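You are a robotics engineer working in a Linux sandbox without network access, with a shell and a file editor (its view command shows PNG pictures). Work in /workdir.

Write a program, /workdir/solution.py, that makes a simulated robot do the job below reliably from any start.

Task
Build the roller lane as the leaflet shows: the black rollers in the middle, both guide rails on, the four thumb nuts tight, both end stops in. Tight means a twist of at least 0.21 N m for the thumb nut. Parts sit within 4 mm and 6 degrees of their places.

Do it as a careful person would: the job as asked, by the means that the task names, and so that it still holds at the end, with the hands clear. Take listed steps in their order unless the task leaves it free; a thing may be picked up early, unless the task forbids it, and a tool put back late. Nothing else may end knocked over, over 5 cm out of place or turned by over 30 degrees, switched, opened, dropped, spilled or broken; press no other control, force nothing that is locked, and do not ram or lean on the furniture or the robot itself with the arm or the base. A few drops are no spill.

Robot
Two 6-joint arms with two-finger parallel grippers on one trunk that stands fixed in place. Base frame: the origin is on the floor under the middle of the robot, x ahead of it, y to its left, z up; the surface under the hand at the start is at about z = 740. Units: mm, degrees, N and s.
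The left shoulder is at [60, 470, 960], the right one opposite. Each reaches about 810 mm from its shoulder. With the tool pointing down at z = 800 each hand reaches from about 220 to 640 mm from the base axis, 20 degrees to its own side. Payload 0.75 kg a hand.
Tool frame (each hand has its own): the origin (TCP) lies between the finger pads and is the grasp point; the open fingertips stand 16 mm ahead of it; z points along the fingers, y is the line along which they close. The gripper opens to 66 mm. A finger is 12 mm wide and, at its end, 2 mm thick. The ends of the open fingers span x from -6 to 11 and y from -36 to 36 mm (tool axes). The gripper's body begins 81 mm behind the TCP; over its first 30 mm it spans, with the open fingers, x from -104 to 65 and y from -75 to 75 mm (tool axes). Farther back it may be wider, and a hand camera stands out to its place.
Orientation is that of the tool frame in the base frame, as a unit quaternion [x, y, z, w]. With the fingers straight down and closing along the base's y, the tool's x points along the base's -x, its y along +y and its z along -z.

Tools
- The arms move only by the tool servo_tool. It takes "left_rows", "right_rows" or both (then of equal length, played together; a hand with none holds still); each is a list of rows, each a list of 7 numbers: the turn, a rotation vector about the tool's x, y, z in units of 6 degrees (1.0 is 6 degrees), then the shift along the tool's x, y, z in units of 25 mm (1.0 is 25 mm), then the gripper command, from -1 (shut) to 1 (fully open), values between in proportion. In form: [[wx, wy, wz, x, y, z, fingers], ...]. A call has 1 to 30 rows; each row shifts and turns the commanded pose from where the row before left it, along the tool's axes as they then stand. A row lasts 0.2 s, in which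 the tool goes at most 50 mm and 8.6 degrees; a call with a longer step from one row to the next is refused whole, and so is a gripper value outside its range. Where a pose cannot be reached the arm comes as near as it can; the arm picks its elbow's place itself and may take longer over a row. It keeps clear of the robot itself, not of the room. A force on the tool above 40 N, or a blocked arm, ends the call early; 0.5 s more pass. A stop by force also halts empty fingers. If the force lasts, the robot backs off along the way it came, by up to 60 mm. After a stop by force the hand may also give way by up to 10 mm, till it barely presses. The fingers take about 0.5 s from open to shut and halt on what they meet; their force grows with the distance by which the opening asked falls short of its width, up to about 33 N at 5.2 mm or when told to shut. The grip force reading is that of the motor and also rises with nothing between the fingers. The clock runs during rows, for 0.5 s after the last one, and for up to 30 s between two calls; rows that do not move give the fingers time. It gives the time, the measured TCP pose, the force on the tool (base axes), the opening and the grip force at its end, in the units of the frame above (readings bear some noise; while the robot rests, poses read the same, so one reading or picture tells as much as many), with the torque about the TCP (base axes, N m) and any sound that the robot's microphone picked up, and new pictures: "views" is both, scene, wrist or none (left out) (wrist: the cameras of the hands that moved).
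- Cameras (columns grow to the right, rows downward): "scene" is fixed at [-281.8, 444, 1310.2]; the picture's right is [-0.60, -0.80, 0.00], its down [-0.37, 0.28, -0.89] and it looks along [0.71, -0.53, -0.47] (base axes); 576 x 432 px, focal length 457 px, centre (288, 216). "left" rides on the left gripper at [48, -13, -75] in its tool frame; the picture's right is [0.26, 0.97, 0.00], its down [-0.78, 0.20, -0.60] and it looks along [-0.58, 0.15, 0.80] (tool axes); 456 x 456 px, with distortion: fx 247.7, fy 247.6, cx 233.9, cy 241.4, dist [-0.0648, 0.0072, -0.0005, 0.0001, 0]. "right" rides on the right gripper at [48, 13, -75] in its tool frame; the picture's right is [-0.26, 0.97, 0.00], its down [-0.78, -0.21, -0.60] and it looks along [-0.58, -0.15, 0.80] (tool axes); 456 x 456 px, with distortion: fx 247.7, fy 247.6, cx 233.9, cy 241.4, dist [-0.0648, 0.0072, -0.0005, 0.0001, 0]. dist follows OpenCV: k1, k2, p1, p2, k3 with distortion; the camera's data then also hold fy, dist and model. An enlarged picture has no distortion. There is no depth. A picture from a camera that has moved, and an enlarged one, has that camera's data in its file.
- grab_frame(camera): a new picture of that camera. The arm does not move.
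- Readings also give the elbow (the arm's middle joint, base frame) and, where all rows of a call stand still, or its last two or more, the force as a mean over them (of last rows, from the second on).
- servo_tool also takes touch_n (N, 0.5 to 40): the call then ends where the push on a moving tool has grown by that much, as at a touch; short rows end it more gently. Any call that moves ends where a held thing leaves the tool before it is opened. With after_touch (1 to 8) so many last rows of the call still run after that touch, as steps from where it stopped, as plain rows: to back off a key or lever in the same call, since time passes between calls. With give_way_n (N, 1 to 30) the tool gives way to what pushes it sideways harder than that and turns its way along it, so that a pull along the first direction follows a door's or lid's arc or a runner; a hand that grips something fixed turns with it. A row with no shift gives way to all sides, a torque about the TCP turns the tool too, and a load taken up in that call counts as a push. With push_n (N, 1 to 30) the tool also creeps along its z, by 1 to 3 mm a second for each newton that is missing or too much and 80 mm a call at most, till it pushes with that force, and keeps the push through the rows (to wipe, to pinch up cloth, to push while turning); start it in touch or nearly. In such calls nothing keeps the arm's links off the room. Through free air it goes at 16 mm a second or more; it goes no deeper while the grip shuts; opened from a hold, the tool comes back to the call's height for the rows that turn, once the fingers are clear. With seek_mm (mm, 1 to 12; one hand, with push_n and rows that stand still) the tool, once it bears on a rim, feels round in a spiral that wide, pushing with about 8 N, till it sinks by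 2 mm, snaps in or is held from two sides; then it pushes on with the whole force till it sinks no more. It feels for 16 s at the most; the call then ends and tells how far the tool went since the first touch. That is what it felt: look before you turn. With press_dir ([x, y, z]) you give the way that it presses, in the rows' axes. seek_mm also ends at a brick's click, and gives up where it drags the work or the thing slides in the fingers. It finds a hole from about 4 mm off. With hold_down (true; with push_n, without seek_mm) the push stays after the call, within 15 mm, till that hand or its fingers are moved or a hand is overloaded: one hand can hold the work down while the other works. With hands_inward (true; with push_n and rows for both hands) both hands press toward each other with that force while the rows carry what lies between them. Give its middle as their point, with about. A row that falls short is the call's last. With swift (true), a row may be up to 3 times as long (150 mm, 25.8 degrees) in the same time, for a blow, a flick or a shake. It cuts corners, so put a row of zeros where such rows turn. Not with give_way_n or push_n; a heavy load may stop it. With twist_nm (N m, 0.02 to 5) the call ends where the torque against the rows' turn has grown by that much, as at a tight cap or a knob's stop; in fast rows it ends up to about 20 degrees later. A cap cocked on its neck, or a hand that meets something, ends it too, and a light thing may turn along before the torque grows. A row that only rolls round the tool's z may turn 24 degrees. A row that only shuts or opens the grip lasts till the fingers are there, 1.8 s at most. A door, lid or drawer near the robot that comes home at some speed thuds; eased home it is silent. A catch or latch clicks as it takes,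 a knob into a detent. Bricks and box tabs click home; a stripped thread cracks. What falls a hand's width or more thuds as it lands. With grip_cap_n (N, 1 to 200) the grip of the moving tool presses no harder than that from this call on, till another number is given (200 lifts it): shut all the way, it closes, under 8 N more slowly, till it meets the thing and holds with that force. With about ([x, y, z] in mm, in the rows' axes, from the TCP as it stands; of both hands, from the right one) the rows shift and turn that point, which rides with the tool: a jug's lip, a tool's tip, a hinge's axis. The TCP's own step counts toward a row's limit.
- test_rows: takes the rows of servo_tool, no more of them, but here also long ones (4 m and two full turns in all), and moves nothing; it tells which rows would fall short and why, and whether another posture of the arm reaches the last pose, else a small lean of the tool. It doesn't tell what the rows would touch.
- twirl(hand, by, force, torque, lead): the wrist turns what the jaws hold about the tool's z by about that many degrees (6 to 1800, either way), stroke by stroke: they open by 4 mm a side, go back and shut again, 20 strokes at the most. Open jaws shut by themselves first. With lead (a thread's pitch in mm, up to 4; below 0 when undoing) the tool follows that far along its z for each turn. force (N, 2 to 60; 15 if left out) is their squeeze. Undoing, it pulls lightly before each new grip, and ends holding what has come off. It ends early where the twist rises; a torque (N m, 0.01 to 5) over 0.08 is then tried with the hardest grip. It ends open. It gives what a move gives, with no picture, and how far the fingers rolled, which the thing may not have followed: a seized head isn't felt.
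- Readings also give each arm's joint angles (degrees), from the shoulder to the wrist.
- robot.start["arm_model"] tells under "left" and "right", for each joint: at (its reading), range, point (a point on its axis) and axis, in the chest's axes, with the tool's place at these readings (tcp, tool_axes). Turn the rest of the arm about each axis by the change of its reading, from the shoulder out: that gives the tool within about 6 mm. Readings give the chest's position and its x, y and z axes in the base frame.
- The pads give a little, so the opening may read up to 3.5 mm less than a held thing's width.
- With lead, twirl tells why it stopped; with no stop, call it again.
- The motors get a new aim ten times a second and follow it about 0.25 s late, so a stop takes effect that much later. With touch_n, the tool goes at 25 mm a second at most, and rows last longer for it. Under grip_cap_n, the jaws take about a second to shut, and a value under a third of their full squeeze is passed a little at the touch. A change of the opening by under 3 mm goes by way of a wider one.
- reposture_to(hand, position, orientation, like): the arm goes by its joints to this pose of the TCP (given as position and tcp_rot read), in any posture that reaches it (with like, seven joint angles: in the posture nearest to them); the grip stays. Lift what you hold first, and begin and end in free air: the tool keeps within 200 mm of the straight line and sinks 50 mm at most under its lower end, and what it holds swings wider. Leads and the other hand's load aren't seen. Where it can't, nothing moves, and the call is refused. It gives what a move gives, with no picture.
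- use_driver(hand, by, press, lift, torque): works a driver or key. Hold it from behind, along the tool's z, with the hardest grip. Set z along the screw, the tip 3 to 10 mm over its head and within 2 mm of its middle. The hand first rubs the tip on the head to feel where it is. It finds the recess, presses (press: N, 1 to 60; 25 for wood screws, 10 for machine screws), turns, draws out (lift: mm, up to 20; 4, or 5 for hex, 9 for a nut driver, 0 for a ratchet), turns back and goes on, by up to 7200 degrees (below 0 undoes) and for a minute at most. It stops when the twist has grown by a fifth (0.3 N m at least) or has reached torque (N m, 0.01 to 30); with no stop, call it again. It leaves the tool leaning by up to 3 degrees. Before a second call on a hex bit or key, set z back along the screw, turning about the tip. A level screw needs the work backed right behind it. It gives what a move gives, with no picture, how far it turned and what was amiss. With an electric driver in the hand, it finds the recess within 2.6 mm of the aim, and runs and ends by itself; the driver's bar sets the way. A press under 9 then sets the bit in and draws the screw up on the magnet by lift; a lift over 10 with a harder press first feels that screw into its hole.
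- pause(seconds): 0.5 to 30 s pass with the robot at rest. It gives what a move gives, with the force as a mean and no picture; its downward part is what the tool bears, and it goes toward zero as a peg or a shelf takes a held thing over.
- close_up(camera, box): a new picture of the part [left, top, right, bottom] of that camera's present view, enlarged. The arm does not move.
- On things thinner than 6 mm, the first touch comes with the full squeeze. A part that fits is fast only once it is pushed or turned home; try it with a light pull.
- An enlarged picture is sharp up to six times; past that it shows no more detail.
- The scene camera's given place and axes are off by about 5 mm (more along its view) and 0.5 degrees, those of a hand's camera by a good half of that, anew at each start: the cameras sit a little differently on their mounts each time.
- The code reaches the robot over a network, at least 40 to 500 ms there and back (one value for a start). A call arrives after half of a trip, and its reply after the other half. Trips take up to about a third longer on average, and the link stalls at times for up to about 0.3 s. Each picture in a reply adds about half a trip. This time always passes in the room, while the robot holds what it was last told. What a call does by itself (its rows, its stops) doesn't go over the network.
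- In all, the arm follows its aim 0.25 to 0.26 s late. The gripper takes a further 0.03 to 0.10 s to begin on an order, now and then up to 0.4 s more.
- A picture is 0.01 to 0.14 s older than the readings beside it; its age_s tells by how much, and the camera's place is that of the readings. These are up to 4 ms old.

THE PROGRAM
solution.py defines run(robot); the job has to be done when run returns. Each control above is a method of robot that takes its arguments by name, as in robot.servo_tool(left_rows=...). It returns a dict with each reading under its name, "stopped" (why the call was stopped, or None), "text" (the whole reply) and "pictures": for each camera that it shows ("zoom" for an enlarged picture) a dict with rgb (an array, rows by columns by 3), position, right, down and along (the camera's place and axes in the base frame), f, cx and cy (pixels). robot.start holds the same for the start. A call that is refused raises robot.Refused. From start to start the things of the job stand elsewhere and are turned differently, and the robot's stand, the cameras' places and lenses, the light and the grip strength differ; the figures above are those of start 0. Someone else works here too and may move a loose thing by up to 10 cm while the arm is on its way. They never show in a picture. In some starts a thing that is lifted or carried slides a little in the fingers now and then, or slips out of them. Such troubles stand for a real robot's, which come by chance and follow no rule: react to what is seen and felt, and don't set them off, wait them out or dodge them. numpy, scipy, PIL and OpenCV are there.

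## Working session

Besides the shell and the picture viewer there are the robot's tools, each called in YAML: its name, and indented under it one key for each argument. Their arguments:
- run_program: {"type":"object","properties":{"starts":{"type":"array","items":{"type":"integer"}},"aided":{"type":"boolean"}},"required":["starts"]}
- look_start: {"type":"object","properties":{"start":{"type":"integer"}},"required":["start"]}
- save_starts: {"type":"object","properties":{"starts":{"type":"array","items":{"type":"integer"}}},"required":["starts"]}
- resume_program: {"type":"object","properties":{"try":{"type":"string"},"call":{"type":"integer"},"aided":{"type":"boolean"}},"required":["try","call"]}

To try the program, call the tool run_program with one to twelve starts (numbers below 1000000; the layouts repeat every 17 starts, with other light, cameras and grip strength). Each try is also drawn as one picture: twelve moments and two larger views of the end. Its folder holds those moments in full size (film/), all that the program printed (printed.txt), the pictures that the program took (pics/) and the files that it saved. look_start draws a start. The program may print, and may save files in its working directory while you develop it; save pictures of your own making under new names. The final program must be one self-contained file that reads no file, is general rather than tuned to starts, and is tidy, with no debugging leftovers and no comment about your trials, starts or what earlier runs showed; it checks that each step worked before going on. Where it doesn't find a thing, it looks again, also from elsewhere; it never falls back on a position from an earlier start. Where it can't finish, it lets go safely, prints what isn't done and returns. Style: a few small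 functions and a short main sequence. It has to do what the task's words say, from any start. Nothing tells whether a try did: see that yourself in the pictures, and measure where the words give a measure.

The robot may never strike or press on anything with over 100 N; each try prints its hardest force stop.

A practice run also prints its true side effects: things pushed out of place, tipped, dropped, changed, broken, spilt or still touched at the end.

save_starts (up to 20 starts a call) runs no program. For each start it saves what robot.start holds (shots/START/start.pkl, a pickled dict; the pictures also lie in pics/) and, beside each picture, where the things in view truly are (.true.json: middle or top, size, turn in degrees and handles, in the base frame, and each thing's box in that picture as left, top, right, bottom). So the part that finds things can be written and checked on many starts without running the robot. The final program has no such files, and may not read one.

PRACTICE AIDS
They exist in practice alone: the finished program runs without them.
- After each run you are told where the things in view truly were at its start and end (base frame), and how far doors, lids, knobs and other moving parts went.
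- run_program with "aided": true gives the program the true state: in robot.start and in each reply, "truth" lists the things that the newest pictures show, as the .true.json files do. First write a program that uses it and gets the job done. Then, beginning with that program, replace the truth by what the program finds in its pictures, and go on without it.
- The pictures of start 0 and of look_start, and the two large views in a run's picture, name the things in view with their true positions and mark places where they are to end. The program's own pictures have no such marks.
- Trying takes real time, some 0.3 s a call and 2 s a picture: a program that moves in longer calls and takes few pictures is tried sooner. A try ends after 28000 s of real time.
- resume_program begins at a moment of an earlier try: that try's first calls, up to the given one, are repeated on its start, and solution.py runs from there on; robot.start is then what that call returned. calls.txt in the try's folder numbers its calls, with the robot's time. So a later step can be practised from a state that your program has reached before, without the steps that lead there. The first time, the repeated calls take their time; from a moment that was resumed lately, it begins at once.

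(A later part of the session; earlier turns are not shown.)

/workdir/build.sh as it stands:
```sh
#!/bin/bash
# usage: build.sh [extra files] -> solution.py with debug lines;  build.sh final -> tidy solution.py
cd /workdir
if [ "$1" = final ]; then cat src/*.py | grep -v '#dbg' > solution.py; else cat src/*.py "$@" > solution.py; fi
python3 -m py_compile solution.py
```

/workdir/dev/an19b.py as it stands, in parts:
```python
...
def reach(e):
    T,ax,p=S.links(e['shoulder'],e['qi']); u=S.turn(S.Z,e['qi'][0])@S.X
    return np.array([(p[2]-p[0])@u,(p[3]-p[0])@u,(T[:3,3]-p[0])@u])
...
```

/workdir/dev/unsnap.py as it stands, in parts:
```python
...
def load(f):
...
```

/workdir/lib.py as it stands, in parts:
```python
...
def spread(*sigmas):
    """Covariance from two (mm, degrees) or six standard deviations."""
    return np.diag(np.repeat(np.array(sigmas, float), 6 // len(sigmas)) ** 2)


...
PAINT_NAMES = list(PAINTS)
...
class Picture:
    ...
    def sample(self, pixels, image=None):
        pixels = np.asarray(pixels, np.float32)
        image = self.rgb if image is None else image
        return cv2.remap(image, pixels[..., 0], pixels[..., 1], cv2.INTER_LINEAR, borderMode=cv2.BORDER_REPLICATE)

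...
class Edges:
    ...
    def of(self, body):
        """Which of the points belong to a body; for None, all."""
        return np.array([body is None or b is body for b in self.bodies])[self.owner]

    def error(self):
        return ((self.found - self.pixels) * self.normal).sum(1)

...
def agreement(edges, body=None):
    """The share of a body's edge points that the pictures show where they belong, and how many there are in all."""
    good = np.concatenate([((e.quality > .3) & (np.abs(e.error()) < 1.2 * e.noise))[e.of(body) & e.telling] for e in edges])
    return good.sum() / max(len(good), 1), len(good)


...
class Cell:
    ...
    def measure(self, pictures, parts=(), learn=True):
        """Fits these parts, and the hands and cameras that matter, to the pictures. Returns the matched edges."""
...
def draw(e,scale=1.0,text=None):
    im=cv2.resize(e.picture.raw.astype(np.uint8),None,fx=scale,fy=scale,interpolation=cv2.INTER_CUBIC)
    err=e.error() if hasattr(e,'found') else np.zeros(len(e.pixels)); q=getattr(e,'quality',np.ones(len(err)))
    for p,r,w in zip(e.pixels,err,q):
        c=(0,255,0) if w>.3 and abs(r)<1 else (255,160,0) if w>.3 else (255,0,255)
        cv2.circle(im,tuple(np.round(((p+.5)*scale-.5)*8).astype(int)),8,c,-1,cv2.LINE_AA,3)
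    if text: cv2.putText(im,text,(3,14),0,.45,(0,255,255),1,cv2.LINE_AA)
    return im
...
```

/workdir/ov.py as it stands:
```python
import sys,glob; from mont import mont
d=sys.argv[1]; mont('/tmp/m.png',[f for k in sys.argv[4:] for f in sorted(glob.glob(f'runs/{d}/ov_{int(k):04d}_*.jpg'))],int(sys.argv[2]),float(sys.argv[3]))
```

```bash
cd /workdir && f(){ awk -v a=$2 -v b=$3 '/call [0-9]+$/{n=$NF} n>=a && n<=b' runs/034_start$1/trace.txt | grep -vE "^   down|^travel|candidate|^   know" | cut -c1-220; }; echo 214; f 214 20 45;  f 214 237 350; echo; f 214 868 1000
```

```text
214
MOVE left nut [572.52  45.96 738.41] -> table [-210.  468.    0.] cost 0.77 grip -1.96 25.00 tilt 0.00 call 34
denied nut [572.52  45.96 738.41] 0.00 95
sight nut [0. 0. 0. 0. 0. 0.] [0.00 95] [err [ 26.2  -49.37  -2.19] true [ 1. 54. 10.] 24.00 0]
TROUBLE things are not where they were call 39
DROP steel left row 0 of 26 at [-86.87 335.33  91.83] op 0.00 call 237
TROUBLE the left arm was stopped on its way call 237
LANDED steel [-90. 333.  31.] 179.00 90 call 244
   lengthwise [[steel -19]]
MOVE left steel [449.52 376.26 781.3 ] -> steel roller 4 [  0.  112.5  54.5] cost 0.09 grip 0.37 12.00 tilt 0.00 call 244
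sight steel [-0.73  3.06  0.1   0.03 -0.23  2.34] [0.41 117] [err [-2.69  2.39 10.29] true [-90. 333.  31.] 179.00 90]
   lengthwise [[steel 15]]
denied steel [450.79 361.47 783.59] 0.38 168
sight steel [15.46 -0.96 -0.37  0.01  0.33 -0.51] [0.38 168] [err [ -4.54 -12.82  12.59] true [-90. 333.  31.] 179.00 90]
TROUBLE things are not where they were call 252
   lengthwise [[steel -18]]
   lengthwise [[steel 6]]
   lengthwise [[steel -9]]
   lengthwise [[steel 8]]
   lengthwise [[steel 11]]
   lengthwise [[steel -14]]
   lengthwise [[steel 30]]
   lengthwise [[steel -8]]
   lengthwise [[steel 6]]
MOVE left steel [537.47 150.38 792.47] -> steel roller 4 [  0.  112.5  54.5] cost 0.78 grip 5.00 -15.00 tilt 0.00 call 280
   lengthwise [[steel -10]]
denied steel [527.31 150.39 792.08] 0.35 175
sight steel [-10.17   0.24  -0.14   0.     0.06  -1.62] [0.35 175] [err [-16.03  72.1   -1.92] true [-2. 37. 54.] -90.00 90]
TROUBLE things are not where they were call 285
   lengthwise [[steel -25]]
   lengthwise [[steel 30]]
   lengthwise [[steel 20]]
   lengthwise [[steel -10]]
   lengthwise [[steel 28]]
   lengthwise [[steel -25]]
   lengthwise [[steel -25]]
   lengthwise [[steel -16]]
   lengthwise [[steel 26]]
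   lengthwise [[steel -20]]
   lengthwise [[steel 26]]
   lengthwise [[steel -14]]
   lengthwise [[steel 23]]
   lengthwise [[steel -12]]
   lengthwise [[steel 26]]
   lengthwise [[steel 8]]
   lengthwise [[steel -16]]
   lengthwise [[steel 18]]
   lengthwise [[steel 18]]
   lengthwise [[steel 17]]
   lengthwise [[steel -18]]
   lengthwise [[steel 18]]
   lengthwise [[steel -18]]
   lengthwise [[steel 19]]
   lengthwise [[steel -18]]
MOVE left steel [447.14 371.91 782.02] -> steel roller 4 [  0.  112.5  54.5] cost 0.22 grip 0.37 12.00 tilt 0.00 call 329
   lengthwise [[steel -17]]
denied steel [450.88 388.26 779.29] 0.13 105
sight steel [-16.92   1.6    0.11  -0.01   0.16  -1.34] [0.13 105] [err [-4.45 13.97  8.29] true [-90. 333.  31.] 179.00 90]
TROUBLE things are not where they were call 334
   lengthwise [[steel -14]]
MOVE left steel [455.66 374.74 770.27] -> steel roller 4 [  0.  112.5  54.5] cost 0.45 grip 2.50 0.00 tilt 0.00 call 343
sight steel [ 0.25 -0.16  0.06  0.02  0.04 -0.01] [0.64 137] [err [ 0.17  0.2  -0.67] true [-90. 333.  31.] 179.00 90]
sight steel [ 1.96  0.29 -0.1  -0.02  0.41 -0.12] [0.62 164] [err [ 0.45 -1.76 -0.76] true [-90. 333.  31.] 179.00 90]
gripped steel [-0.6  -0.02 -0.49 -0.07  0.24 -0.03] 48.90
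locate steel [-1.8   0.04 -0.49 -0.22 -0.55 -0.11] [[0.89 171] [0.87 228] [0.69 127]]
in hand [err [0.12 0.31 0.06] true [ -2. 110.  97.] -18.00 89]
locate steel [ 0.43  0.55 -0.01  0.02 -0.02  0.12] [[0.67 150] [0.88 94] [0.76 98]]
PLACED steel roller 4 [0.74 -0.99 0] [err [0.43 0.05 0.49] true [  0. 113.  54.] -90.00 90]
FILLED steel roller 4 4

DROP stop right row 16 of 52 at [  61.07 -274.32   68.59] op 0.10 call 868
TROUBLE the right arm was stopped on its way call 868
LANDED stop [  91. -292.   18.] 0.00 84 call 875
   lengthwise [[stop -15]]
   lengthwise [[stop -15]]
MOVE right stop [ 657.99 -216.35  752.74] -> hand [ -55.03 -129.73  172.18] cost 3.23 grip 87.27 -20.00 tilt 0.00 call 875
sight stop [-0.11  0.22 -0.34 -0.04  0.    0.5 ] [0.93 117] [err [-0.11 -0.26 -0.53] true [  91. -292.   18.] 0.00 84]
sight stop [ 0.09  0.33 -0.06 -0.22 -0.03  0.01] [0.91 137] [err [ 0.07 -0.24 -0.07] true [  91. -292.   18.] 0.00 84]
gripped stop [ 0.33  0.63  2.25  0.15  0.1  -0.09] 56.80
MOVE right stop [490.94 -89.16 911.74] -> hand [-170.44  -21.9   174.33] cost 0.08 grip 86.32 -20.10 tilt 0.00 call 891
MOVE right stop [373.9   20.62 914.03] -> hand [ -95.95 -132.19  167.83] cost 0.06 grip 86.32 -20.10 tilt 0.00 call 893
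MOVE right stop [450.48 -92.43 907.46] -> hand [-156.04  -56.7   181.04] cost 0.17 grip 86.32 -20.10 tilt 0.00 call 896
MOVE right stop [388.37 -16.34 920.83] -> hand [-158.87   -6.76  192.27] cost 0.06 grip 86.32 -20.10 tilt 0.00 call 898
MOVE right stop [386.09  32.09 930.41] -> hand [-165.28 -104.52  174.65] cost 0.08 grip 86.32 -20.10 tilt 0.00 call 900
MOVE right stop [379.56 -63.42 913.39] -> hand [-144.38   -2.33  173.1 ] cost 0.09 grip 86.32 -20.10 tilt 0.00 call 902
MOVE right stop [400.12  38.88 911.66] -> hand [-208.23  -29.43  189.68] cost 0.16 grip 86.32 -20.10 tilt 0.00 call 904
TROUBLE the right end stop does not get to its place call 906
MOVE right stop [337.62  11.63 929.13] -> hand [-202.86  -70.06  176.08] cost 0.08 grip 86.32 -20.10 tilt 0.00 call 906
MOVE right stop [341.2  -27.57 915.84] -> hand [-143.7   -89.39  175.79] cost 0.15 grip 86.32 -20.10 tilt 0.00 call 908
MOVE right stop [399.78 -49.05 915.2 ] -> hand [-163.77  -69.04  169.14] cost 0.07 grip 86.32 -20.10 tilt 0.00 call 910
MOVE right stop [380.55 -27.29 908.46] -> hand [-190.86  -77.06  164.29] cost 0.25 grip 86.32 -20.10 tilt 0.00 call 912
MOVE right stop [353.82 -34.46 903.96] -> hand [-174.58  -59.63  185.01] cost 0.20 grip 86.32 -20.10 tilt 0.00 call 914
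MOVE right stop [368.65 -17.74 924.05] -> hand [-142.61 -122.03  162.47] cost 0.14 grip 86.32 -20.10 tilt 0.00 call 916
MOVE right stop [403.34 -80.44 900.86] -> hand [-189.23  -85.52  182.92] cost 0.07 grip 86.32 -20.10 tilt 0.00 call 918
MOVE right stop [355.56 -43.93 923.01] -> hand [-175.96  -29.87  175.85] cost 0.03 grip 86.32 -20.10 tilt 0.00 call 920
TROUBLE the right end stop does not get to its place call 922
MOVE right stop [368.9   11.4  914.35] -> hand [-216.96  -72.73  178.32] cost 0.19 grip 86.32 -20.10 tilt 0.00 call 922
MOVE right stop [328.97 -29.81 916.85] -> hand [-203.57  -34.54  180.95] cost 0.07 grip 86.32 -20.10 tilt 0.00 call 924
MOVE right stop [341.64   6.28 919.68] -> hand [-229.07    3.86  212.16] cost 0.07 grip 86.32 -20.10 tilt 0.00 call 926
MOVE right stop [316.36  45.21 950.55] -> hand [-149.82  -50.17  169.57] cost 0.06 grip 86.32 -20.10 tilt 0.00 call 928
MOVE right stop [395.91 -10.24 908.59] -> hand [-150.69 -113.44  164.36] cost 0.09 grip 86.32 -20.10 tilt 0.00 call 931
MOVE right stop [394.6  -73.5  904.29] -> hand [-181.21  -81.26  178.47] cost 0.14 grip 86.32 -20.10 tilt 0.00 call 933
MOVE right stop [362.72 -41.21 919.43] -> hand [-231.19  -54.64  205.47] cost 0.16 grip 86.32 -20.10 tilt 0.00 call 936
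MOVE left stop [314.26 -13.98 944.2 ] -> hand [-129.69  -44.9   163.2 ] cost 0.05 grip 82.21 -68.00 tilt 0.00 call 938
locate stop [-2.68  3.82 -1.03  3.67 -0.37  1.47] [[0.85 78] [0.70 245] [0.77 71]]
locate stop [-0.11  1.52  0.19  1.89  0.04 -0.2 ] [[0.53 94] [0.83 245] [0.70 71]]
gripped stop [-0.51  0.86 -0.12 -0.22 -0.1  -0.39] 3.10
TROUBLE the right end stop does not get to its place call 961
MOVE right stop [417.2   -2.71 902.05] -> right end stop [   0.  -190.    12.5] cost 0.18 grip 5.00 -15.00 tilt 0.00 call 961
locate stop [ 0.33 -0.15 -1.5   0.22 -0.21  0.2 ] [[0.99 131] [0.94 89] [0.99 104]]
locate stop [-0.7  -0.02 -0.12  0.   -0.14 -0.02] [[0.98 160] [0.94 65] [1.00 101]]
gripped stop [ 0.23 -0.12 -0.97 -0.24 -0.05 -0.27] 3.20
locate stop [-0.3  -0.16  1.18  0.03 -0.22 -0.09] [[0.89 90] [0.89 213] [0.61 147]]
in hand [err [ 0.17 -0.19 -0.02] true [   0. -190.  116.] 90.00 0]
locate stop [-0.34 -1.08  0.32  0.47  0.22 -0.75] [[0.38 128] [0.97 213] [0.72 94]]
PLACED right end stop [2.35 -0.37 0.52] [err [0.18 0.43 0.32] true [   0. -189.   54.] 90.00 0]
FILLED right end stop 4
END calls 1028 cpu 782.17 MB 412
```

```bash
cd /workdir && f(){ awk -v a=$2 -v b=$3 '/call [0-9]+$/{n=$NF} n>=a && n<=b' runs/034_start$1/trace.txt | grep -vE "^travel|candidate|^   know" | cut -c1-220; }; echo 201; f 201 250 300 | tail -32; echo; echo 216; f 216 281 400 | grep -v "^   down"
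```

```text
201
MOVE left rail [224.82  -7.48 738.89] -> near guide rail [-90.   0.  60.] cost 1.68 grip 2.50 0.00 tilt 0.00 call 258
sight rail [ 0.68 -0.33  0.69 -0.03 -0.44 -0.09] [1.00 155] [err [-0.1  -0.21 -0.42] true [-223. -104.   18.] -93.00 0]
sight rail [ 0.23  0.07  0.21 -0.08 -0.05 -0.04] [0.99 168] [err [-0.18  0.   -0.22] true [-223. -104.   18.] -93.00 0]
gripped rail [ 0.06  0.62 -0.13  0.03 -0.06 -0.06] 6.90
locate rail [-0.91  0.46  1.12 -0.15 -0.16  0.18] [[0.72 86] [0.89 104] [0.87 158]]
in hand [err [ 0.52  0.49 -0.32] true [-89.   1. 119.] -90.00 1]
   down 34.0 h 35.8 lag 0.4 stalls 0 [ 0.17  0.44 -0.27  0.44]
   down 28.6 h 30.5 lag 1.8 stalls 0 [ 0.53  0.62 -0.07  0.62]
   down 25.8 h 25.2 lag 1.9 stalls 0 [ 0.21 -0.96  2.12 -0.98]
   down 25.8 h 24.9 lag -0.7 stalls 0 [-0.71 -1.79 -0.54 -1.79]
   down 25.8 h 24.8 lag -1.0 stalls 0 [ 1.91 -0.43  0.81 -0.44]
   down 25.8 h 24.5 lag -1.1 stalls 0 [-0.69  0.19 -1.4   0.18]
   down 25.8 h 24.3 lag -1.4 stalls 0 [ 0.2  -0.13  1.18 -0.13]
   down 25.8 h 24.2 lag -1.6 stalls 0 [ 0.49 -0.21  1.49 -0.21]
   down 23.3 h 23.9 lag -1.6 stalls 0 [-1.54  0.77 -0.58  0.77]
   down 20.8 h 22.2 lag 0.5 stalls 0 [ 0.23  1.98 -0.58  1.97]
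   down 18.3 h 19.3 lag 0.5 stalls 0 [-0.8   0.31 -0.82  0.31]
   down 15.8 h 17.3 lag 0.5 stalls 0 [-0.38 -0.47 -0.43 -0.47]
   down 13.3 h 13.6 lag 0.5 stalls 0 [-0.91 -0.33 -1.03 -0.33]
   down 10.8 h 11.7 lag 0.5 stalls 0 [-0.73 -0.69 -0.93 -0.7 ]
   down 8.3 h 9.5 lag 0.5 stalls 0 [-0.68 -0.94 -0.54 -0.94]
   down 5.8 h 6.9 lag 0.5 stalls 0 [-0.44 -1.15 -0.36 -1.15]
   down 3.3 h 4.8 lag 0.5 stalls 0 [-0.4  -0.5  -0.42 -0.51]
   down 0.8 h 1.7 lag 0.5 stalls 0 [-0.42 -0.66 -0.91 -0.66]
   down -1.7 h -0.3 lag 0.5 stalls 0 [-0.9  -0.7  -0.57 -0.7 ]
locate rail [-0.24  0.18  1.69 -0.02  0.71  0.05] [[0.62 34] [0.86 127] [0.87 126]]
PLACED near guide rail [0.40 2.54 0.71] [err [0.19 0.01 1.69] true [-90.   0.  78.] -90.00 0]
locate rail [ 0.02  0.01  0.06 -0.08 -0.03 -0.01] [[0.45 65] [0.86 133] [0.85 127]]
PLACED near guide rail [0.37 2.52 0.68] [err [0.23 0.   1.74] true [-90.   0.  78.] -90.00 0]
locate rail [ 0.07  0.   -0.05  0.02 -0.   -0.01] [[0.47 59] [0.86 132] [0.89 127]]
PLACED near guide rail [0.32 2.47 0.68] [err [ 0.22 -0.07  1.7 ] true [-90.   0.  78.] -90.00 0]

216
DROP rail left row 11 of 12 at [-87.7   -1.3  102.87] op 0.00 call 281
TROUBLE the left arm was stopped on its way call 281
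LANDED rail [-68.  12.  84.] -90.00 62 call 289
MOVE left rail [361.4   25.08 815.36] -> near guide rail [-90.   0.  60.] cost 3.76 grip -65.17 15.00 tilt 0.00 call 289
   REACH 292 test_rows [left hand would fall short: row 13 (row 13: joint 2 at its end (1 is at the shoulder); short by 6.0 mm and 3.0 degrees; another posture of the arm reaches the last pose)]
   REACH 293 test_rows [left hand would fall short: row 16 (row 16: joint 2 at its end (1 is at the shoulder); short by 7.0 mm and 0.0 degrees; another posture of the arm reaches the last pose)]
   REACH 294 test_rows [left hand would fall short: row 16 (row 16: joint 2 at its end (1 is at the shoulder); short by 8.0 mm and 3.0 degrees; another posture of the arm reaches the last pose)]
   REACH 295 test_rows [left hand would fall short: row 21 (row 21: joint 2 at its end (1 is at the shoulder); short by 7.0 mm and 0.0 degrees; another posture of the arm reaches the last pose)]
   REACH 296 test_rows [left hand would fall short: row 17 (row 17: joint 2 at its end (1 is at the shoulder); short by 8.0 mm and 0.0 degrees; another posture of the arm reaches the last pose)]
   REACH 297 test_rows [left hand would fall short: row 17 (row 17: joint 2 at its end (1 is at the shoulder); short by 13.0 mm and 4.0 degrees; another posture of the arm reaches the last pose)]
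   REACH 298 test_rows [left hand would fall short: row 22 (row 22: joint 2 at its end (1 is at the shoulder); short by 8.0 mm and 0.0 degrees; another posture of the arm reaches the last pose)]
   REACH 299 test_rows [left hand would fall short: row 23 (row 23: joint 2 at its end (1 is at the shoulder); short by 9.0 mm and 0.0 degrees; another posture of the arm reaches the last pose)]
   REACH 300 test_rows [left hand would fall short: row 23 (row 23: joint 2 at its end (1 is at the shoulder); short by 8.0 mm and 0.0 degrees; another posture of the arm reaches the last pose)]
   REACH 301 test_rows [left hand would fall short: row 19 (row 19: joint 2 at its end (1 is at the shoulder); short by 18.0 mm and 2.0 degrees; another posture of the arm reaches the last pose)]
   REACH 302 test_rows [left hand would fall short: row 28 (row 28: joint 2 at its end (1 is at the shoulder); short by 10.0 mm and 2.0 degrees; another posture of the arm reaches the last pose)]
   REACH 303 test_rows [left hand would fall short: row 22 (row 22: joint 2 at its end (1 is at the shoulder); short by 12.0 mm and 2.0 degrees; another posture of the arm reaches the last pose)]
   REACH 304 test_rows [left hand would fall short: row 23 (row 23: joint 2 at its end (1 is at the shoulder); short by 9.0 mm and 0.0 degrees; another posture of the arm reaches the last pose)]
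   REACH 305 test_rows [left hand would fall short: row 15 (row 15: joint 2 at its end (1 is at the shoulder); short by 9.0 mm and 2.0 degrees; another posture of the arm reaches the last pose)]
TROUBLE no free way for the left arm call 305
MOVE left rail [361.4   25.08 815.36] -> near guide rail [-90.   0.  60.] cost 3.93 grip -65.17 15.00 tilt 0.00 call 305
   REACH 306 test_rows [left hand would fall short: row 13 (row 13: joint 2 at its end (1 is at the shoulder); short by 6.0 mm and 3.0 degrees; another posture of the arm reaches the last pose)]
   REACH 307 test_rows [left hand would fall short: row 16 (row 16: joint 2 at its end (1 is at the shoulder); short by 7.0 mm and 0.0 degrees; another posture of the arm reaches the last pose)]
   REACH 308 test_rows [left hand would fall short: row 16 (row 16: joint 2 at its end (1 is at the shoulder); short by 8.0 mm and 3.0 degrees; another posture of the arm reaches the last pose)]
   REACH 309 test_rows [left hand would fall short: row 21 (row 21: joint 2 at its end (1 is at the shoulder); short by 7.0 mm and 0.0 degrees; another posture of the arm reaches the last pose)]
   REACH 310 test_rows [left hand would fall short: row 17 (row 17: joint 2 at its end (1 is at the shoulder); short by 8.0 mm and 0.0 degrees; another posture of the arm reaches the last pose)]
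   REACH 311 test_rows [left hand would fall short: row 17 (row 17: joint 2 at its end (1 is at the shoulder); short by 13.0 mm and 4.0 degrees; another posture of the arm reaches the last pose)]
   REACH 312 test_rows [left hand would fall short: row 22 (row 22: joint 2 at its end (1 is at the shoulder); short by 8.0 mm and 0.0 degrees; another posture of the arm reaches the last pose)]
   REACH 313 test_rows [left hand would fall short: row 23 (row 23: joint 2 at its end (1 is at the shoulder); short by 9.0 mm and 0.0 degrees; another posture of the arm reaches the last pose)]
   REACH 314 test_rows [left hand would fall short: row 23 (row 23: joint 2 at its end (1 is at the shoulder); short by 8.0 mm and 0.0 degrees; another posture of the arm reaches the last pose)]
   REACH 315 test_rows [left hand would fall short: row 19 (row 19: joint 2 at its end (1 is at the shoulder); short by 18.0 mm and 2.0 degrees; another posture of the arm reaches the last pose)]
   REACH 316 test_rows [left hand would fall short: row 28 (row 28: joint 2 at its end (1 is at the shoulder); short by 10.0 mm and 2.0 degrees; another posture of the arm reaches the last pose)]
   REACH 317 test_rows [left hand would fall short: row 22 (row 22: joint 2 at its end (1 is at the shoulder); short by 12.0 mm and 2.0 degrees; another posture of the arm reaches the last pose)]
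   REACH 318 test_rows [left hand would fall short: row 23 (row 23: joint 2 at its end (1 is at the shoulder); short by 9.0 mm and 0.0 degrees; another posture of the arm reaches the last pose)]
   REACH 319 test_rows [left hand would fall short: row 15 (row 15: joint 2 at its end (1 is at the shoulder); short by 9.0 mm and 2.0 degrees; another posture of the arm reaches the last pose)]
TROUBLE no free way for the left arm call 319
MOVE left rail [361.4   25.08 815.36] -> near guide rail [-90.   0.  60.] cost 4.37 grip -65.17 15.00 tilt 0.00 call 319
   REACH 320 test_rows [left hand would fall short: row 13 (row 13: joint 2 at its end (1 is at the shoulder); short by 6.0 mm and 3.0 degrees; another posture of the arm reaches the last pose)]
   REACH 321 test_rows [left hand would fall short: row 16 (row 16: joint 2 at its end (1 is at the shoulder); short by 7.0 mm and 0.0 degrees; another posture of the arm reaches the last pose)]
   REACH 322 test_rows [left hand would fall short: row 16 (row 16: joint 2 at its end (1 is at the shoulder); short by 8.0 mm and 3.0 degrees; another posture of the arm reaches the last pose)]
   REACH 323 test_rows [left hand would fall short: row 21 (row 21: joint 2 at its end (1 is at the shoulder); short by 7.0 mm and 0.0 degrees; another posture of the arm reaches the last pose)]
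   REACH 324 test_rows [left hand would fall short: row 17 (row 17: joint 2 at its end (1 is at the shoulder); short by 8.0 mm and 0.0 degrees; another posture of the arm reaches the last pose)]
   REACH 325 test_rows [left hand would fall short: row 17 (row 17: joint 2 at its end (1 is at the shoulder); short by 13.0 mm and 4.0 degrees; another posture of the arm reaches the last pose)]
   REACH 326 test_rows [left hand would fall short: row 22 (row 22: joint 2 at its end (1 is at the shoulder); short by 8.0 mm and 0.0 degrees; another posture of the arm reaches the last pose)]
   REACH 327 test_rows [left hand would fall short: row 23 (row 23: joint 2 at its end (1 is at the shoulder); short by 9.0 mm and 0.0 degrees; another posture of the arm reaches the last pose)]
   REACH 328 test_rows [left hand would fall short: row 23 (row 23: joint 2 at its end (1 is at the shoulder); short by 8.0 mm and 0.0 degrees; another posture of the arm reaches the last pose)]
   REACH 329 test_rows [left hand would fall short: row 19 (row 19: joint 2 at its end (1 is at the shoulder); short by 18.0 mm and 2.0 degrees; another posture of the arm reaches the last pose)]
   REACH 330 test_rows [left hand would fall short: row 28 (row 28: joint 2 at its end (1 is at the shoulder); short by 10.0 mm and 2.0 degrees; another posture of the arm reaches the last pose)]
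   REACH 331 test_rows [left hand would fall short: row 22 (row 22: joint 2 at its end (1 is at the shoulder); short by 12.0 mm and 2.0 degrees; another posture of the arm reaches the last pose)]
   REACH 332 test_rows [left hand would fall short: row 23 (row 23: joint 2 at its end (1 is at the shoulder); short by 9.0 mm and 0.0 degrees; another posture of the arm reaches the last pose)]
   REACH 333 test_rows [left hand would fall short: row 15 (row 15: joint 2 at its end (1 is at the shoulder); short by 9.0 mm and 2.0 degrees; another posture of the arm reaches the last pose)]
TROUBLE no free way for the left arm call 333
MOVE left rail [361.4   25.08 815.36] -> near guide rail [-90.   0.  60.] cost 4.74 grip -75.17 15.00 tilt 0.00 call 333
sight rail [-0.38  0.64 -0.48  0.64 -0.09  0.23] [0.85 143] [err [-0.52  0.77 -0.79] true [-68.  12.  84.] -90.00 62]
sight rail [ 0.33  0.04 -0.53 -0.61 -0.35 -0.14] [0.86 110] [err [-0.87  0.55 -1.25] true [-68.  12.  84.] -90.00 62]
gripped rail [-2.5  -4.21 -1.29 -0.35 -0.25 -0.04] 6.00
locate rail [ 1.53  0.44  0.35 -0.05  1.04  0.17] [[0.73 88] [0.97 63] [0.93 197]]
in hand [err [-0.39 -0.23 -0.42] true [-88.  -2. 117.] -90.00 1]
locate rail [-0.58  0.32  1.19  0.39  0.71  0.27] [[0.62 61] [0.90 73] [0.92 196]]
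PLACED near guide rail [1.18 2.05 0.81] [err [0.19 0.35 1.19] true [-90.   0.  78.] -90.00 0]
locate rail [-0.03 -0.03  0.09 -0.09 -0.05 -0.03] [[0.64 61] [0.89 84] [0.89 187]]
PLACED near guide rail [1.10 2.01 0.73] [err [0.19 0.4  1.28] true [-90.   0.  78.] -90.00 0]
locate rail [ 0.01  0.04  0.05  0.06 -0.02 -0.03] [[0.57 63] [0.89 88] [0.92 197]]
PLACED near guide rail [1.08 2.00 0.73] [err [0.21 0.39 1.34] true [-90.   0.  78.] -90.00 0]
TROUBLE the rail does not sit right call 382
MOVE left rail [355.92  13.33 801.34] -> near guide rail [-90.   0.  60.] cost 0.45 grip 29.83 15.00 tilt 0.00 call 382
sight rail [ 0.4   0.08  0.02 -0.01 -0.08 -0.12] [0.66 89] [err [0.3  0.02 1.35] true [-90.   0.  78.] -90.00 0]
sight rail [ 0.31  0.1  -0.47 -0.06 -0.05 -0.08] [0.67 101] [err [ 0.42 -0.27  0.89] true [-90.   0.  78.] -90.00 0]
gripped rail [-0.    0.37  1.14  0.32 -0.29  0.06] 5.30
locate rail [-0.54  0.4  -0.66 -0.89 -0.97  0.04] [[0.62 88] [0.96 114] [0.83 176]]
in hand [err [0.4  0.26 0.02] true [-89.   1. 120.] -90.00 1]
locate rail [-0.35 -0.11  0.33  0.24  0.08  0.15] [[0.71 106] [0.86 93] [0.88 181]]
PLACED near guide rail [0.61 -0.45 0.25] [err [-0.18  1.33  0.33] true [-90.  -1.  78.] -90.00 0]
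FILLED near guide rail 5
```

```bash
cd /workdir && f(){ awk -v a=$2 -v b=$3 '/call [0-9]+$/{n=$NF} n>=a && n<=b' runs/034_start$1/trace.txt | grep -vE "^   down|^travel|candidate|^   know|lengthw" | cut -c1-220; }; echo 210; f 210 616 712; echo; echo 209; f 209 480 500;  f 209 640 700; echo 205;  f 205 840 900
```

```text
210
DROP stop right row 21 of 23 at [-118.16  -55.5   100.81] op 0.00 call 616
TROUBLE the right arm was stopped on its way call 616
LANDED stop [-119.  -14.   41.] 2.00 0 call 626
MOVE left stop [380.37  40.76 741.72] -> left end stop [  0.  190.   12.5] cost 0.44 grip 2.50 0.00 tilt 0.00 call 655
denied stop [383.73  40.87 741.79] 0.13 118
sight stop [-0.02  3.36  0.08  1.19  0.05 -0.13] [0.13 118] [err [2.96 0.12 2.28] true [-119.  -14.   41.] 2.00 0]
TROUBLE things are not where they were call 660
MOVE left stop [380.3   40.93 741.89] -> left end stop [  0.  190.   12.5] cost 0.40 grip 2.50 0.00 tilt 0.00 call 668
denied stop [379.65  41.31 741.87] 0.07 121
sight stop [ 0.41  0.63 -0.02  0.5  -0.04  0.  ] [0.07 121] [err [0.03 0.08 2.36] true [-119.  -14.   41.] 2.00 0]
TROUBLE things are not where they were call 673
MOVE left stop [380.32  41.37 741.69] -> left end stop [  0.  190.   12.5] cost 0.58 grip -27.50 0.00 tilt 0.00 call 680
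denied stop [380.12  41.38 741.65] 0.16 128
sight stop [ 0.02  0.2  -0.04  0.02 -0.01  0.36] [0.16 128] [err [0.12 0.14 2.15] true [-119.  -14.   41.] 2.00 0]
TROUBLE things are not where they were call 685
MOVE left stop [380.31  41.04 741.13] -> left end stop [  0.  190.   12.5] cost 0.74 grip 2.50 0.00 tilt 0.00 call 692
denied stop [379.9   41.2  741.13] 0.06 121
sight stop [ 0.18  0.4   0.    0.42 -0.04  0.01] [0.06 121] [err [0.21 0.02 1.63] true [-119.  -14.   41.] 2.00 0]
TROUBLE things are not where they were call 697
MOVE left stop [379.9   35.24 743.65] -> left end stop [  0.  190.   12.5] cost 0.35 grip -0.17 15.00 tilt 0.00 call 704
denied stop [379.83  35.27 743.67] 0.19 107
sight stop [0.04 0.07 0.02 0.54 0.01 0.31] [0.19 107] [err [-0.05 -5.4   4.16] true [-119.  -14.   41.] 2.00 0]
TROUBLE things are not where they were call 709
GIVEUP left end stop
MOVE right stop [ 561.99 -284.69  745.  ] -> right end stop [   0.  -190.    12.5] cost 0.00 grip 2.50 0.00 tilt 0.00 call 709
sight stop [ 0.12 -0.27 -0.01 -0.13 -0.06 -0.03] [0.97 93] [err [0.18 0.08 0.49] true [  63. -340.   46.] 0.00 0]
sight stop [ 0.17  0.26 -0.1  -0.04 -0.03 -0.02] [0.93 113] [err [-0.1   0.22  0.4 ] true [  63. -340.   46.] 0.00 0]
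gripped stop [ 0.16  0.17  0.34  0.01 -0.05  0.02] 3.10

209
MOVE right nut [ 378.79 -329.1   739.55] -> near right thumb nut [ -90. -150.   64.] cost 0.12 grip -0.17 15.00 tilt 0.00 call 493
denied nut [ 378.79 -329.1   739.55] 0.00 93
sight nut [0. 0. 0. 0. 0. 0.] [0.00 93] [err [111.57  25.92  -0.05] true [-229. -249.    9.] -108.00 0]
TROUBLE things are not where they were call 499
TROUBLE things are not where they were call 647
MOVE right stop [ 495.91 -445.89  745.05] -> hand [-116.19  106.2    99.  ] cost 2.05 grip -33.86 36.00 tilt 0.00 call 674
denied nut [ 536.01 -391.63  740.21] 0.12 42
sight stop [ 0.03  1.57 -0.04 -0.41 -0.03 -0.44] [0.50 103] [err [-4.15  0.12  0.51] true [   2. -340.   46.] 0.00 7]
TROUBLE things are not where they were call 679
MOVE right stop [ 559.19 -446.    745.  ] -> hand [-171.19  106.2    99.  ] cost 2.42 grip -33.86 36.00 tilt 0.00 call 689
denied stop [ 560.6  -446.05  745.01] 0.11 71
sight stop [-0.05 -1.42  0.01  0.2  -0.02 -0.9 ] [0.11 71] [err [-2.44 -0.07  0.51] true [  67. -340.   46.] 0.00 7]
TROUBLE things are not where they were call 694
205
DROP stop right row 7 of 26 at [  54.46 -306.11   91.69] op 0.10 call 840
TROUBLE the right arm was stopped on its way call 840
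LANDED stop [ -25. -336.   15.] 180.00 105 call 847
MOVE right stop [ 606.99 -409.31  769.05] -> hand [-203.38  122.78  197.66] cost 1.56 grip 84.00 0.00 tilt 0.00 call 847
sight stop [-0.23 -2.04 -0.03 -0.34  0.46  2.04] [0.92 107] [err [-1.36 -0.49  2.33] true [ -25. -336.   15.] 180.00 105]
sight stop [-0.25 -0.78 -0.24 -0.1  -0.03  0.67] [0.91 129] [err [-0.93 -0.24  1.72] true [ -25. -336.   15.] 180.00 105]
gripped stop [ 0.03 -0.95 -0.66  0.1  -0.31  0.17] 0.10
TROUBLE the fingers missed the stop call 867
MOVE right stop [ 589.73 -412.24  761.74] -> hand [-182.08  103.97  171.3 ] cost 1.66 grip 84.00 0.00 tilt 0.00 call 874
sight stop [ 1.69  0.33  0.1   0.82 -0.44  0.08] [0.96 106] [err [-0.67  0.29  1.24] true [ -42. -330.   16.] 180.00 98]
sight stop [-0.03  0.46 -0.12  0.09  0.03  0.56] [0.96 130] [err [-0.51  0.26  0.86] true [ -42. -330.   16.] 180.00 98]
gripped stop [-0.3  -1.44 -0.1   0.34  0.04 -0.03] 0.10
TROUBLE the fingers missed the stop call 893
```

```bash
cd /workdir && ls runs/034_start210/ov_06[5-7]* && python3 ov.py 034_start210 4 1 655 660 668 673
```

```text
runs/034_start210/ov_0655_0.jpg
runs/034_start210/ov_0655_1.jpg
runs/034_start210/ov_0655_2.jpg
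runs/034_start210/ov_0660_0.jpg
runs/034_start210/ov_0668_0.jpg
runs/034_start210/ov_0668_1.jpg
runs/034_start210/ov_0668_2.jpg
runs/034_start210/ov_0673_0.jpg
```

View /tmp/m.png

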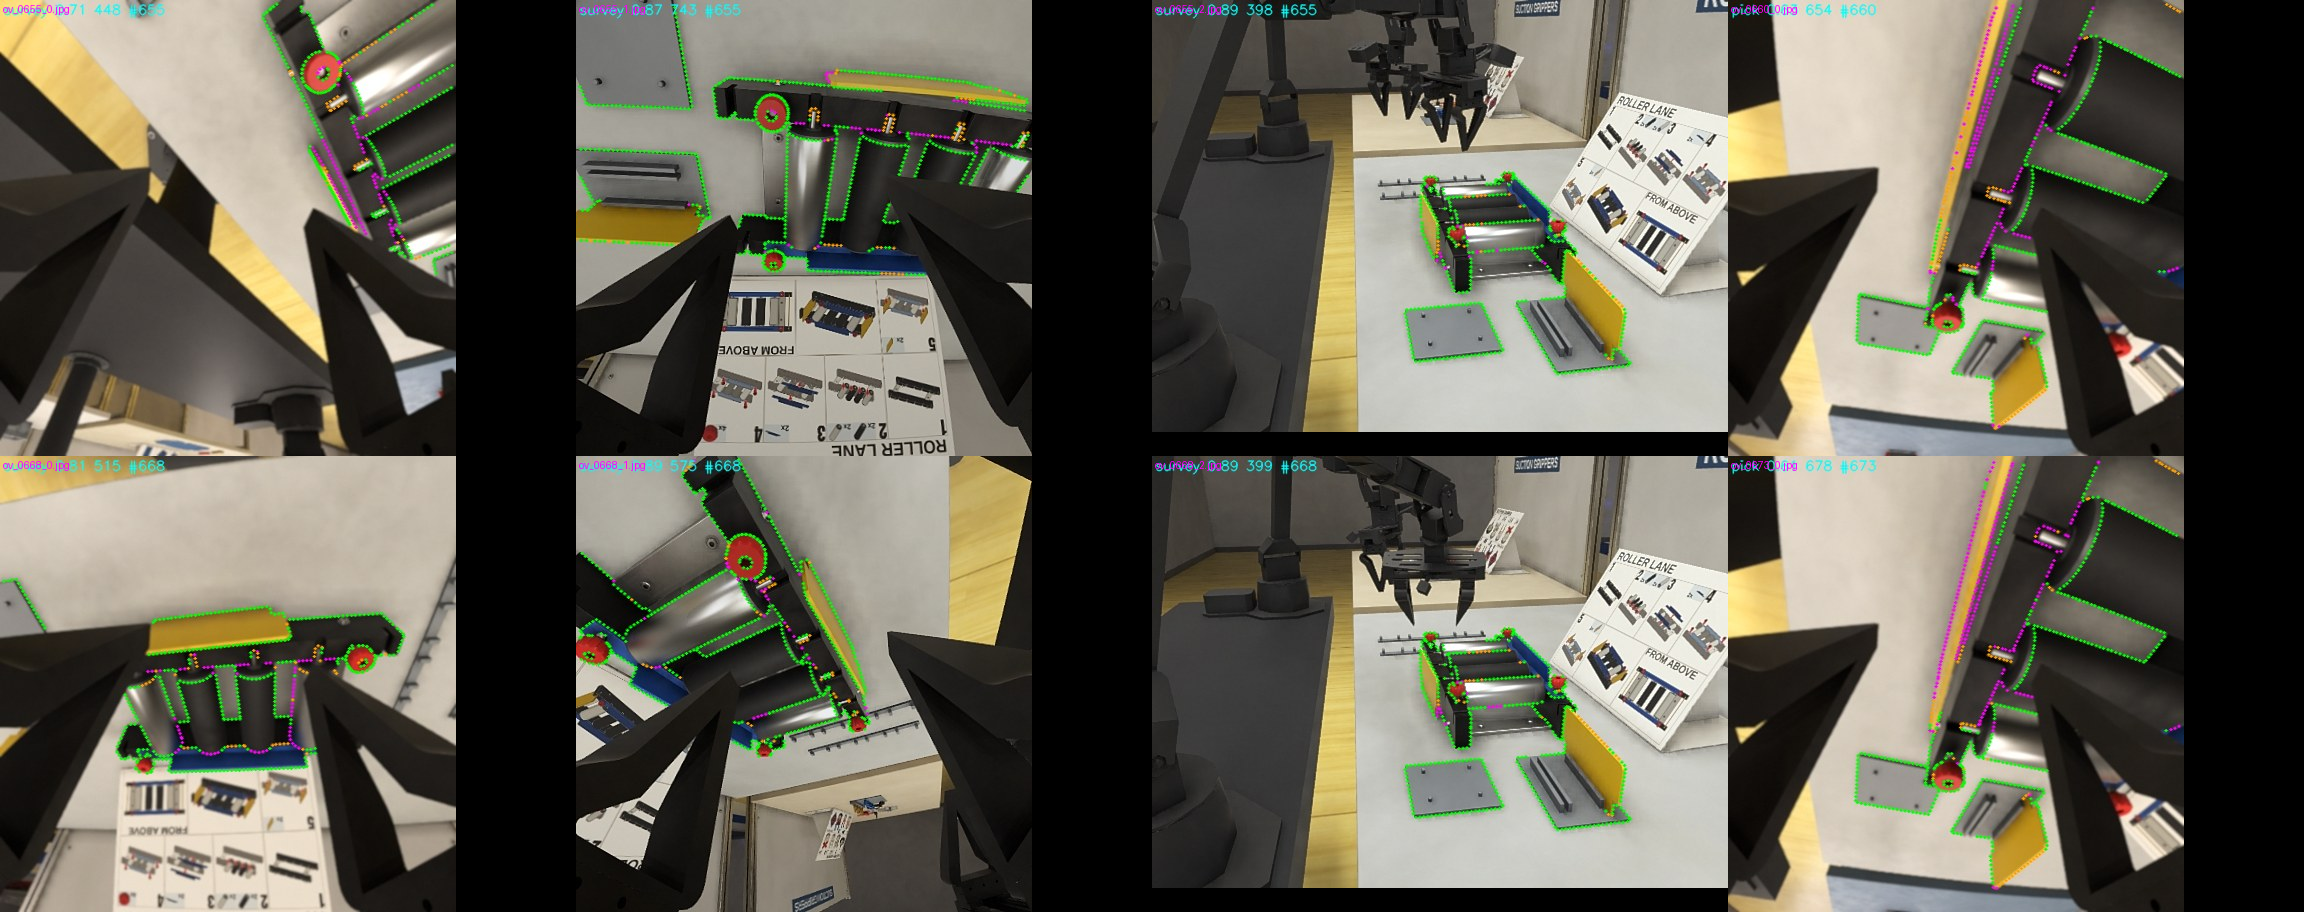

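```bash
cd /workdir && cat dev/unsnap.py && cp solution.py /tmp/keep.py && ./build.sh dev/tools.py && cp solution.py lib.py && cat > /tmp/t.py <<'E'
import sys; sys.path[:0]=['/workdir','/workdir/dev']
from unsnap import *
import glob
cell,pics,part,d=load(glob.glob('/workdir/runs/034_start210/snap_0673_confirm.pkl')[0])
part.cov=S.spread(2.5,2.5,1,1,1,1.5)
e=cell.measure(pics,[part])[0]
m=e.of(part)
print(S.agreement([e],part))
for k in np.flatnonzero(m)[::6]:
    p=e.pixels[k]; n=e.normal[k]
    print(p,S.PAINT_NAMES[e.inner[k]],S.PAINT_NAMES[e.outer[k]],'q%.2f err %.1f reach %.1f'%(e.quality[k],e.error()[k],e.reach[k]),pics[0].sample(np.array([[p-3*n,p+3*n]]))[0].round(2).tolist())
im=S.draw(e,4)[0:1200,700:1300]; raw=cv2.resize(pics[0].raw.astype(np.uint8),None,fx=4,fy=4,interpolation=cv2.INTER_CUBIC)[0:1200,700:1300]
cv2.imwrite('/tmp/m.png',np.hstack([im,raw])[:,:,::-1])
E
cd /tmp && python3 /tmp/t.py
```

```text
import sys,pickle,os; os.environ['OMP_NUM_THREADS']='1'; sys.path.insert(0,'/workdir')
import numpy as np,cv2,lib as S
S.trace=S.show=S.snap=lambda *a,**k:None
class Stub:
    start=pickle.load(open('/workdir/shots/0/start.pkl','rb'))
def kind_of(t):
    n=t['name']; return 'steel' if 'steel' in n else 'black' if 'rubber' in n else 'rail' if 'guide' in n else 'stop' if 'stop' in n else 'nut' if 'nut' in n else None
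def origin(d):
    r1=min((t for t in d['start_truth'] if 'roller' in t['name']),key=lambda t:t['centre'][0])['centre']; return np.array([r1[0]+167,r1[1]-335,740.])
def junk_kind(f,d,l):
    T=[t for t in d['truth'] if kind_of(t)]; t=min(T,key=lambda t:np.linalg.norm(t['centre']-origin(d)-l[:3,3]))
    return kind_of(t) if np.linalg.norm(t['centre']-origin(d)-l[:3,3])<60 else 'nut'
def load(f):
    d=pickle.load(open(f,'rb')); st=d['state']; r=Stub(); r.start=dict(Stub.start,truth=d['start_truth']); cell=S.Cell(r); cell.last_truth=d['truth']
    cell.frame.local=st['frame']; cell.scene_camera.local,cell.scene_camera.cov=st['scene']
    par={'frame':cell.frame,'left':cell.left.tool,'right':cell.right.tool,None:None}
    for k,l,p,c in st['parts']:
        if k=='junk': k=junk_kind(f,d,l)
        cell.parts.append(S.Body(S.SHAPES[k],l,par[p],c,k))
    for a in cell.arms:
        s=st['arms'][a.name]; a.tool.local,a.tool.cov,a.camera.local,a.opening,a.q,a.read=s['tool'],s['cov'],s['camera'],s['opening'],s['q'],s['read']
        a.slack.mean,a.slack.cov,a.slack.at=s['mean'],s['scov'],s['read']; a.held=None if s['held'] is None else cell.parts[s['held']]; a.target=a.aim=a.q; a.width=a.opening
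        for side,fg in zip((-1,1),a.fingers): fg.local=S.pose([0,side*a.opening/2,0])
        a.limbs.solids=[S.Solid(*e,'hand',sharp=False) for e in S.limb_ends(a.shoulder,a.q)]
    cell.built={s:cell.parts[st['built'][s.name]] for s in S.SEATS if s.name in st['built']}
    cams={'scene':cell.scene_camera,'left':cell.left.camera,'right':cell.right.camera}
    pics=[S.Picture(dict(p,rgb=cv2.imdecode(p['png'],1)),cams[p['who']]) for p in d['pics']]
    return cell,pics,(None if d['part'] is None else cell.parts[d['part']]),d
(np.float64(0.06611570247933884), 121)
[284.11   7.04] yellow table q0.19 err 0.3 reach 2.5 [[1.090000033378601, 0.949999988079071, 0.44999998807907104], [0.5899999737739563, 0.5799999833106995, 0.5799999833106995]]
[276.64  32.56] yellow table q0.03 err 0.7 reach 2.5 [[1.0800000429153442, 0.9399999976158142, 0.44999998807907104], [0.5, 0.5, 0.47999998927116394]]
[268.48  60.51] yellow table q0.04 err 1.1 reach 2.5 [[1.0499999523162842, 0.8999999761581421, 0.4099999964237213], [0.44999998807907104, 0.4399999976158142, 0.4300000071525574]]
[260.99  86.24] yellow table q0.00 err 1.1 reach 2.5 [[1.0499999523162842, 0.8899999856948853, 0.3400000035762787], [0.4300000071525574, 0.41999998688697815, 0.4099999964237213]]
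[254.12 109.94] yellow table q0.02 err 1.4 reach 2.5 [[1.0099999904632568, 0.8500000238418579, 0.27000001072883606], [0.4000000059604645, 0.38999998569488525, 0.3700000047683716]]
[246.89 134.95] yellow table q0.02 err 1.9 reach 2.5 [[1.0199999809265137, 0.8399999737739563, 0.28999999165534973], [0.3700000047683716, 0.36000001430511475, 0.3400000035762787]]
[239.93 159.12] yellow table q0.00 err 2.0 reach 2.5 [[1.0099999904632568, 0.8500000238418579, 0.3100000023841858], [0.3499999940395355, 0.3400000035762787, 0.3100000023841858]]
[233.28 182.28] yellow table q0.00 err 1.9 reach 2.5 [[1.0299999713897705, 0.8600000143051147, 0.3400000035762787], [0.38999998569488525, 0.38999998569488525, 0.3700000047683716]]
[212.19 256.17] yellow black q0.86 err -0.1 reach 2.5 [[1.0499999523162842, 0.8999999761581421, 0.3700000047683716], [0.5400000214576721, 0.5299999713897705, 0.5]]
[207.63 230.12] yellow table q0.02 err -0.7 reach 2.5 [[0.9900000095367432, 0.8899999856948853, 0.6299999952316284], [0.8100000023841858, 0.8100000023841858, 0.800000011920929]]
[201.8  268.61] yellow table q0.75 err -0.2 reach 2.5 [[1.100000023841858, 0.949999988079071, 0.4099999964237213], [0.8299999833106995, 0.8299999833106995, 0.8199999928474426]]
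[205.15 244.72] yellow table q0.59 err -3.3 reach 2.5 [[0.9900000095367432, 0.8700000047683716, 0.5799999833106995], [0.8299999833106995, 0.8299999833106995, 0.8100000023841858]]
[257.34  27.21] yellow table q0.32 err 0.1 reach 2.5 [[0.8700000047683716, 0.7699999809265137, 0.5299999713897705], [0.7599999904632568, 0.7599999904632568, 0.75]]
[250.7   52.93] yellow table q0.23 err 0.0 reach 2.5 [[0.8799999952316284, 0.7900000214576721, 0.5400000214576721], [0.75, 0.7400000095367432, 0.7400000095367432]]
[243.95  79.21] yellow table q0.14 err 0.1 reach 2.5 [[0.8999999761581421, 0.7900000214576721, 0.550000011920929], [0.7200000286102295, 0.7099999785423279, 0.6899999976158142]]
[237.5 104.5] yellow table q0.11 err 0.3 reach 2.5 [[0.8999999761581421, 0.7900000214576721, 0.550000011920929], [0.7300000190734863, 0.7200000286102295, 0.699999988079071]]
[231.12 129.69] yellow table q0.20 err -0.0 reach 2.5 [[0.9100000262260437, 0.800000011920929, 0.550000011920929], [0.75, 0.7300000190734863, 0.7200000286102295]]
[225.13 153.51] yellow table q0.07 err 0.5 reach 2.5 [[0.8999999761581421, 0.800000011920929, 0.5600000023841858], [0.7400000095367432, 0.7300000190734863, 0.7099999785423279]]
[219.11 177.57] yellow table q0.10 err 0.1 reach 2.5 [[0.9100000262260437, 0.8100000023841858, 0.5799999833106995], [0.75, 0.7400000095367432, 0.7300000190734863]]
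[213.2  201.37] yellow table q0.10 err -0.0 reach 2.5 [[0.9200000166893005, 0.8299999833106995, 0.5899999737739563], [0.7900000214576721, 0.7900000214576721, 0.7699999809265137]]
[209.88 220.39] yellow table q0.00 err 1.1 reach 2.5 [[0.9599999785423279, 0.8600000143051147, 0.6200000047683716], [0.7900000214576721, 0.7799999713897705, 0.7799999713897705]]
```

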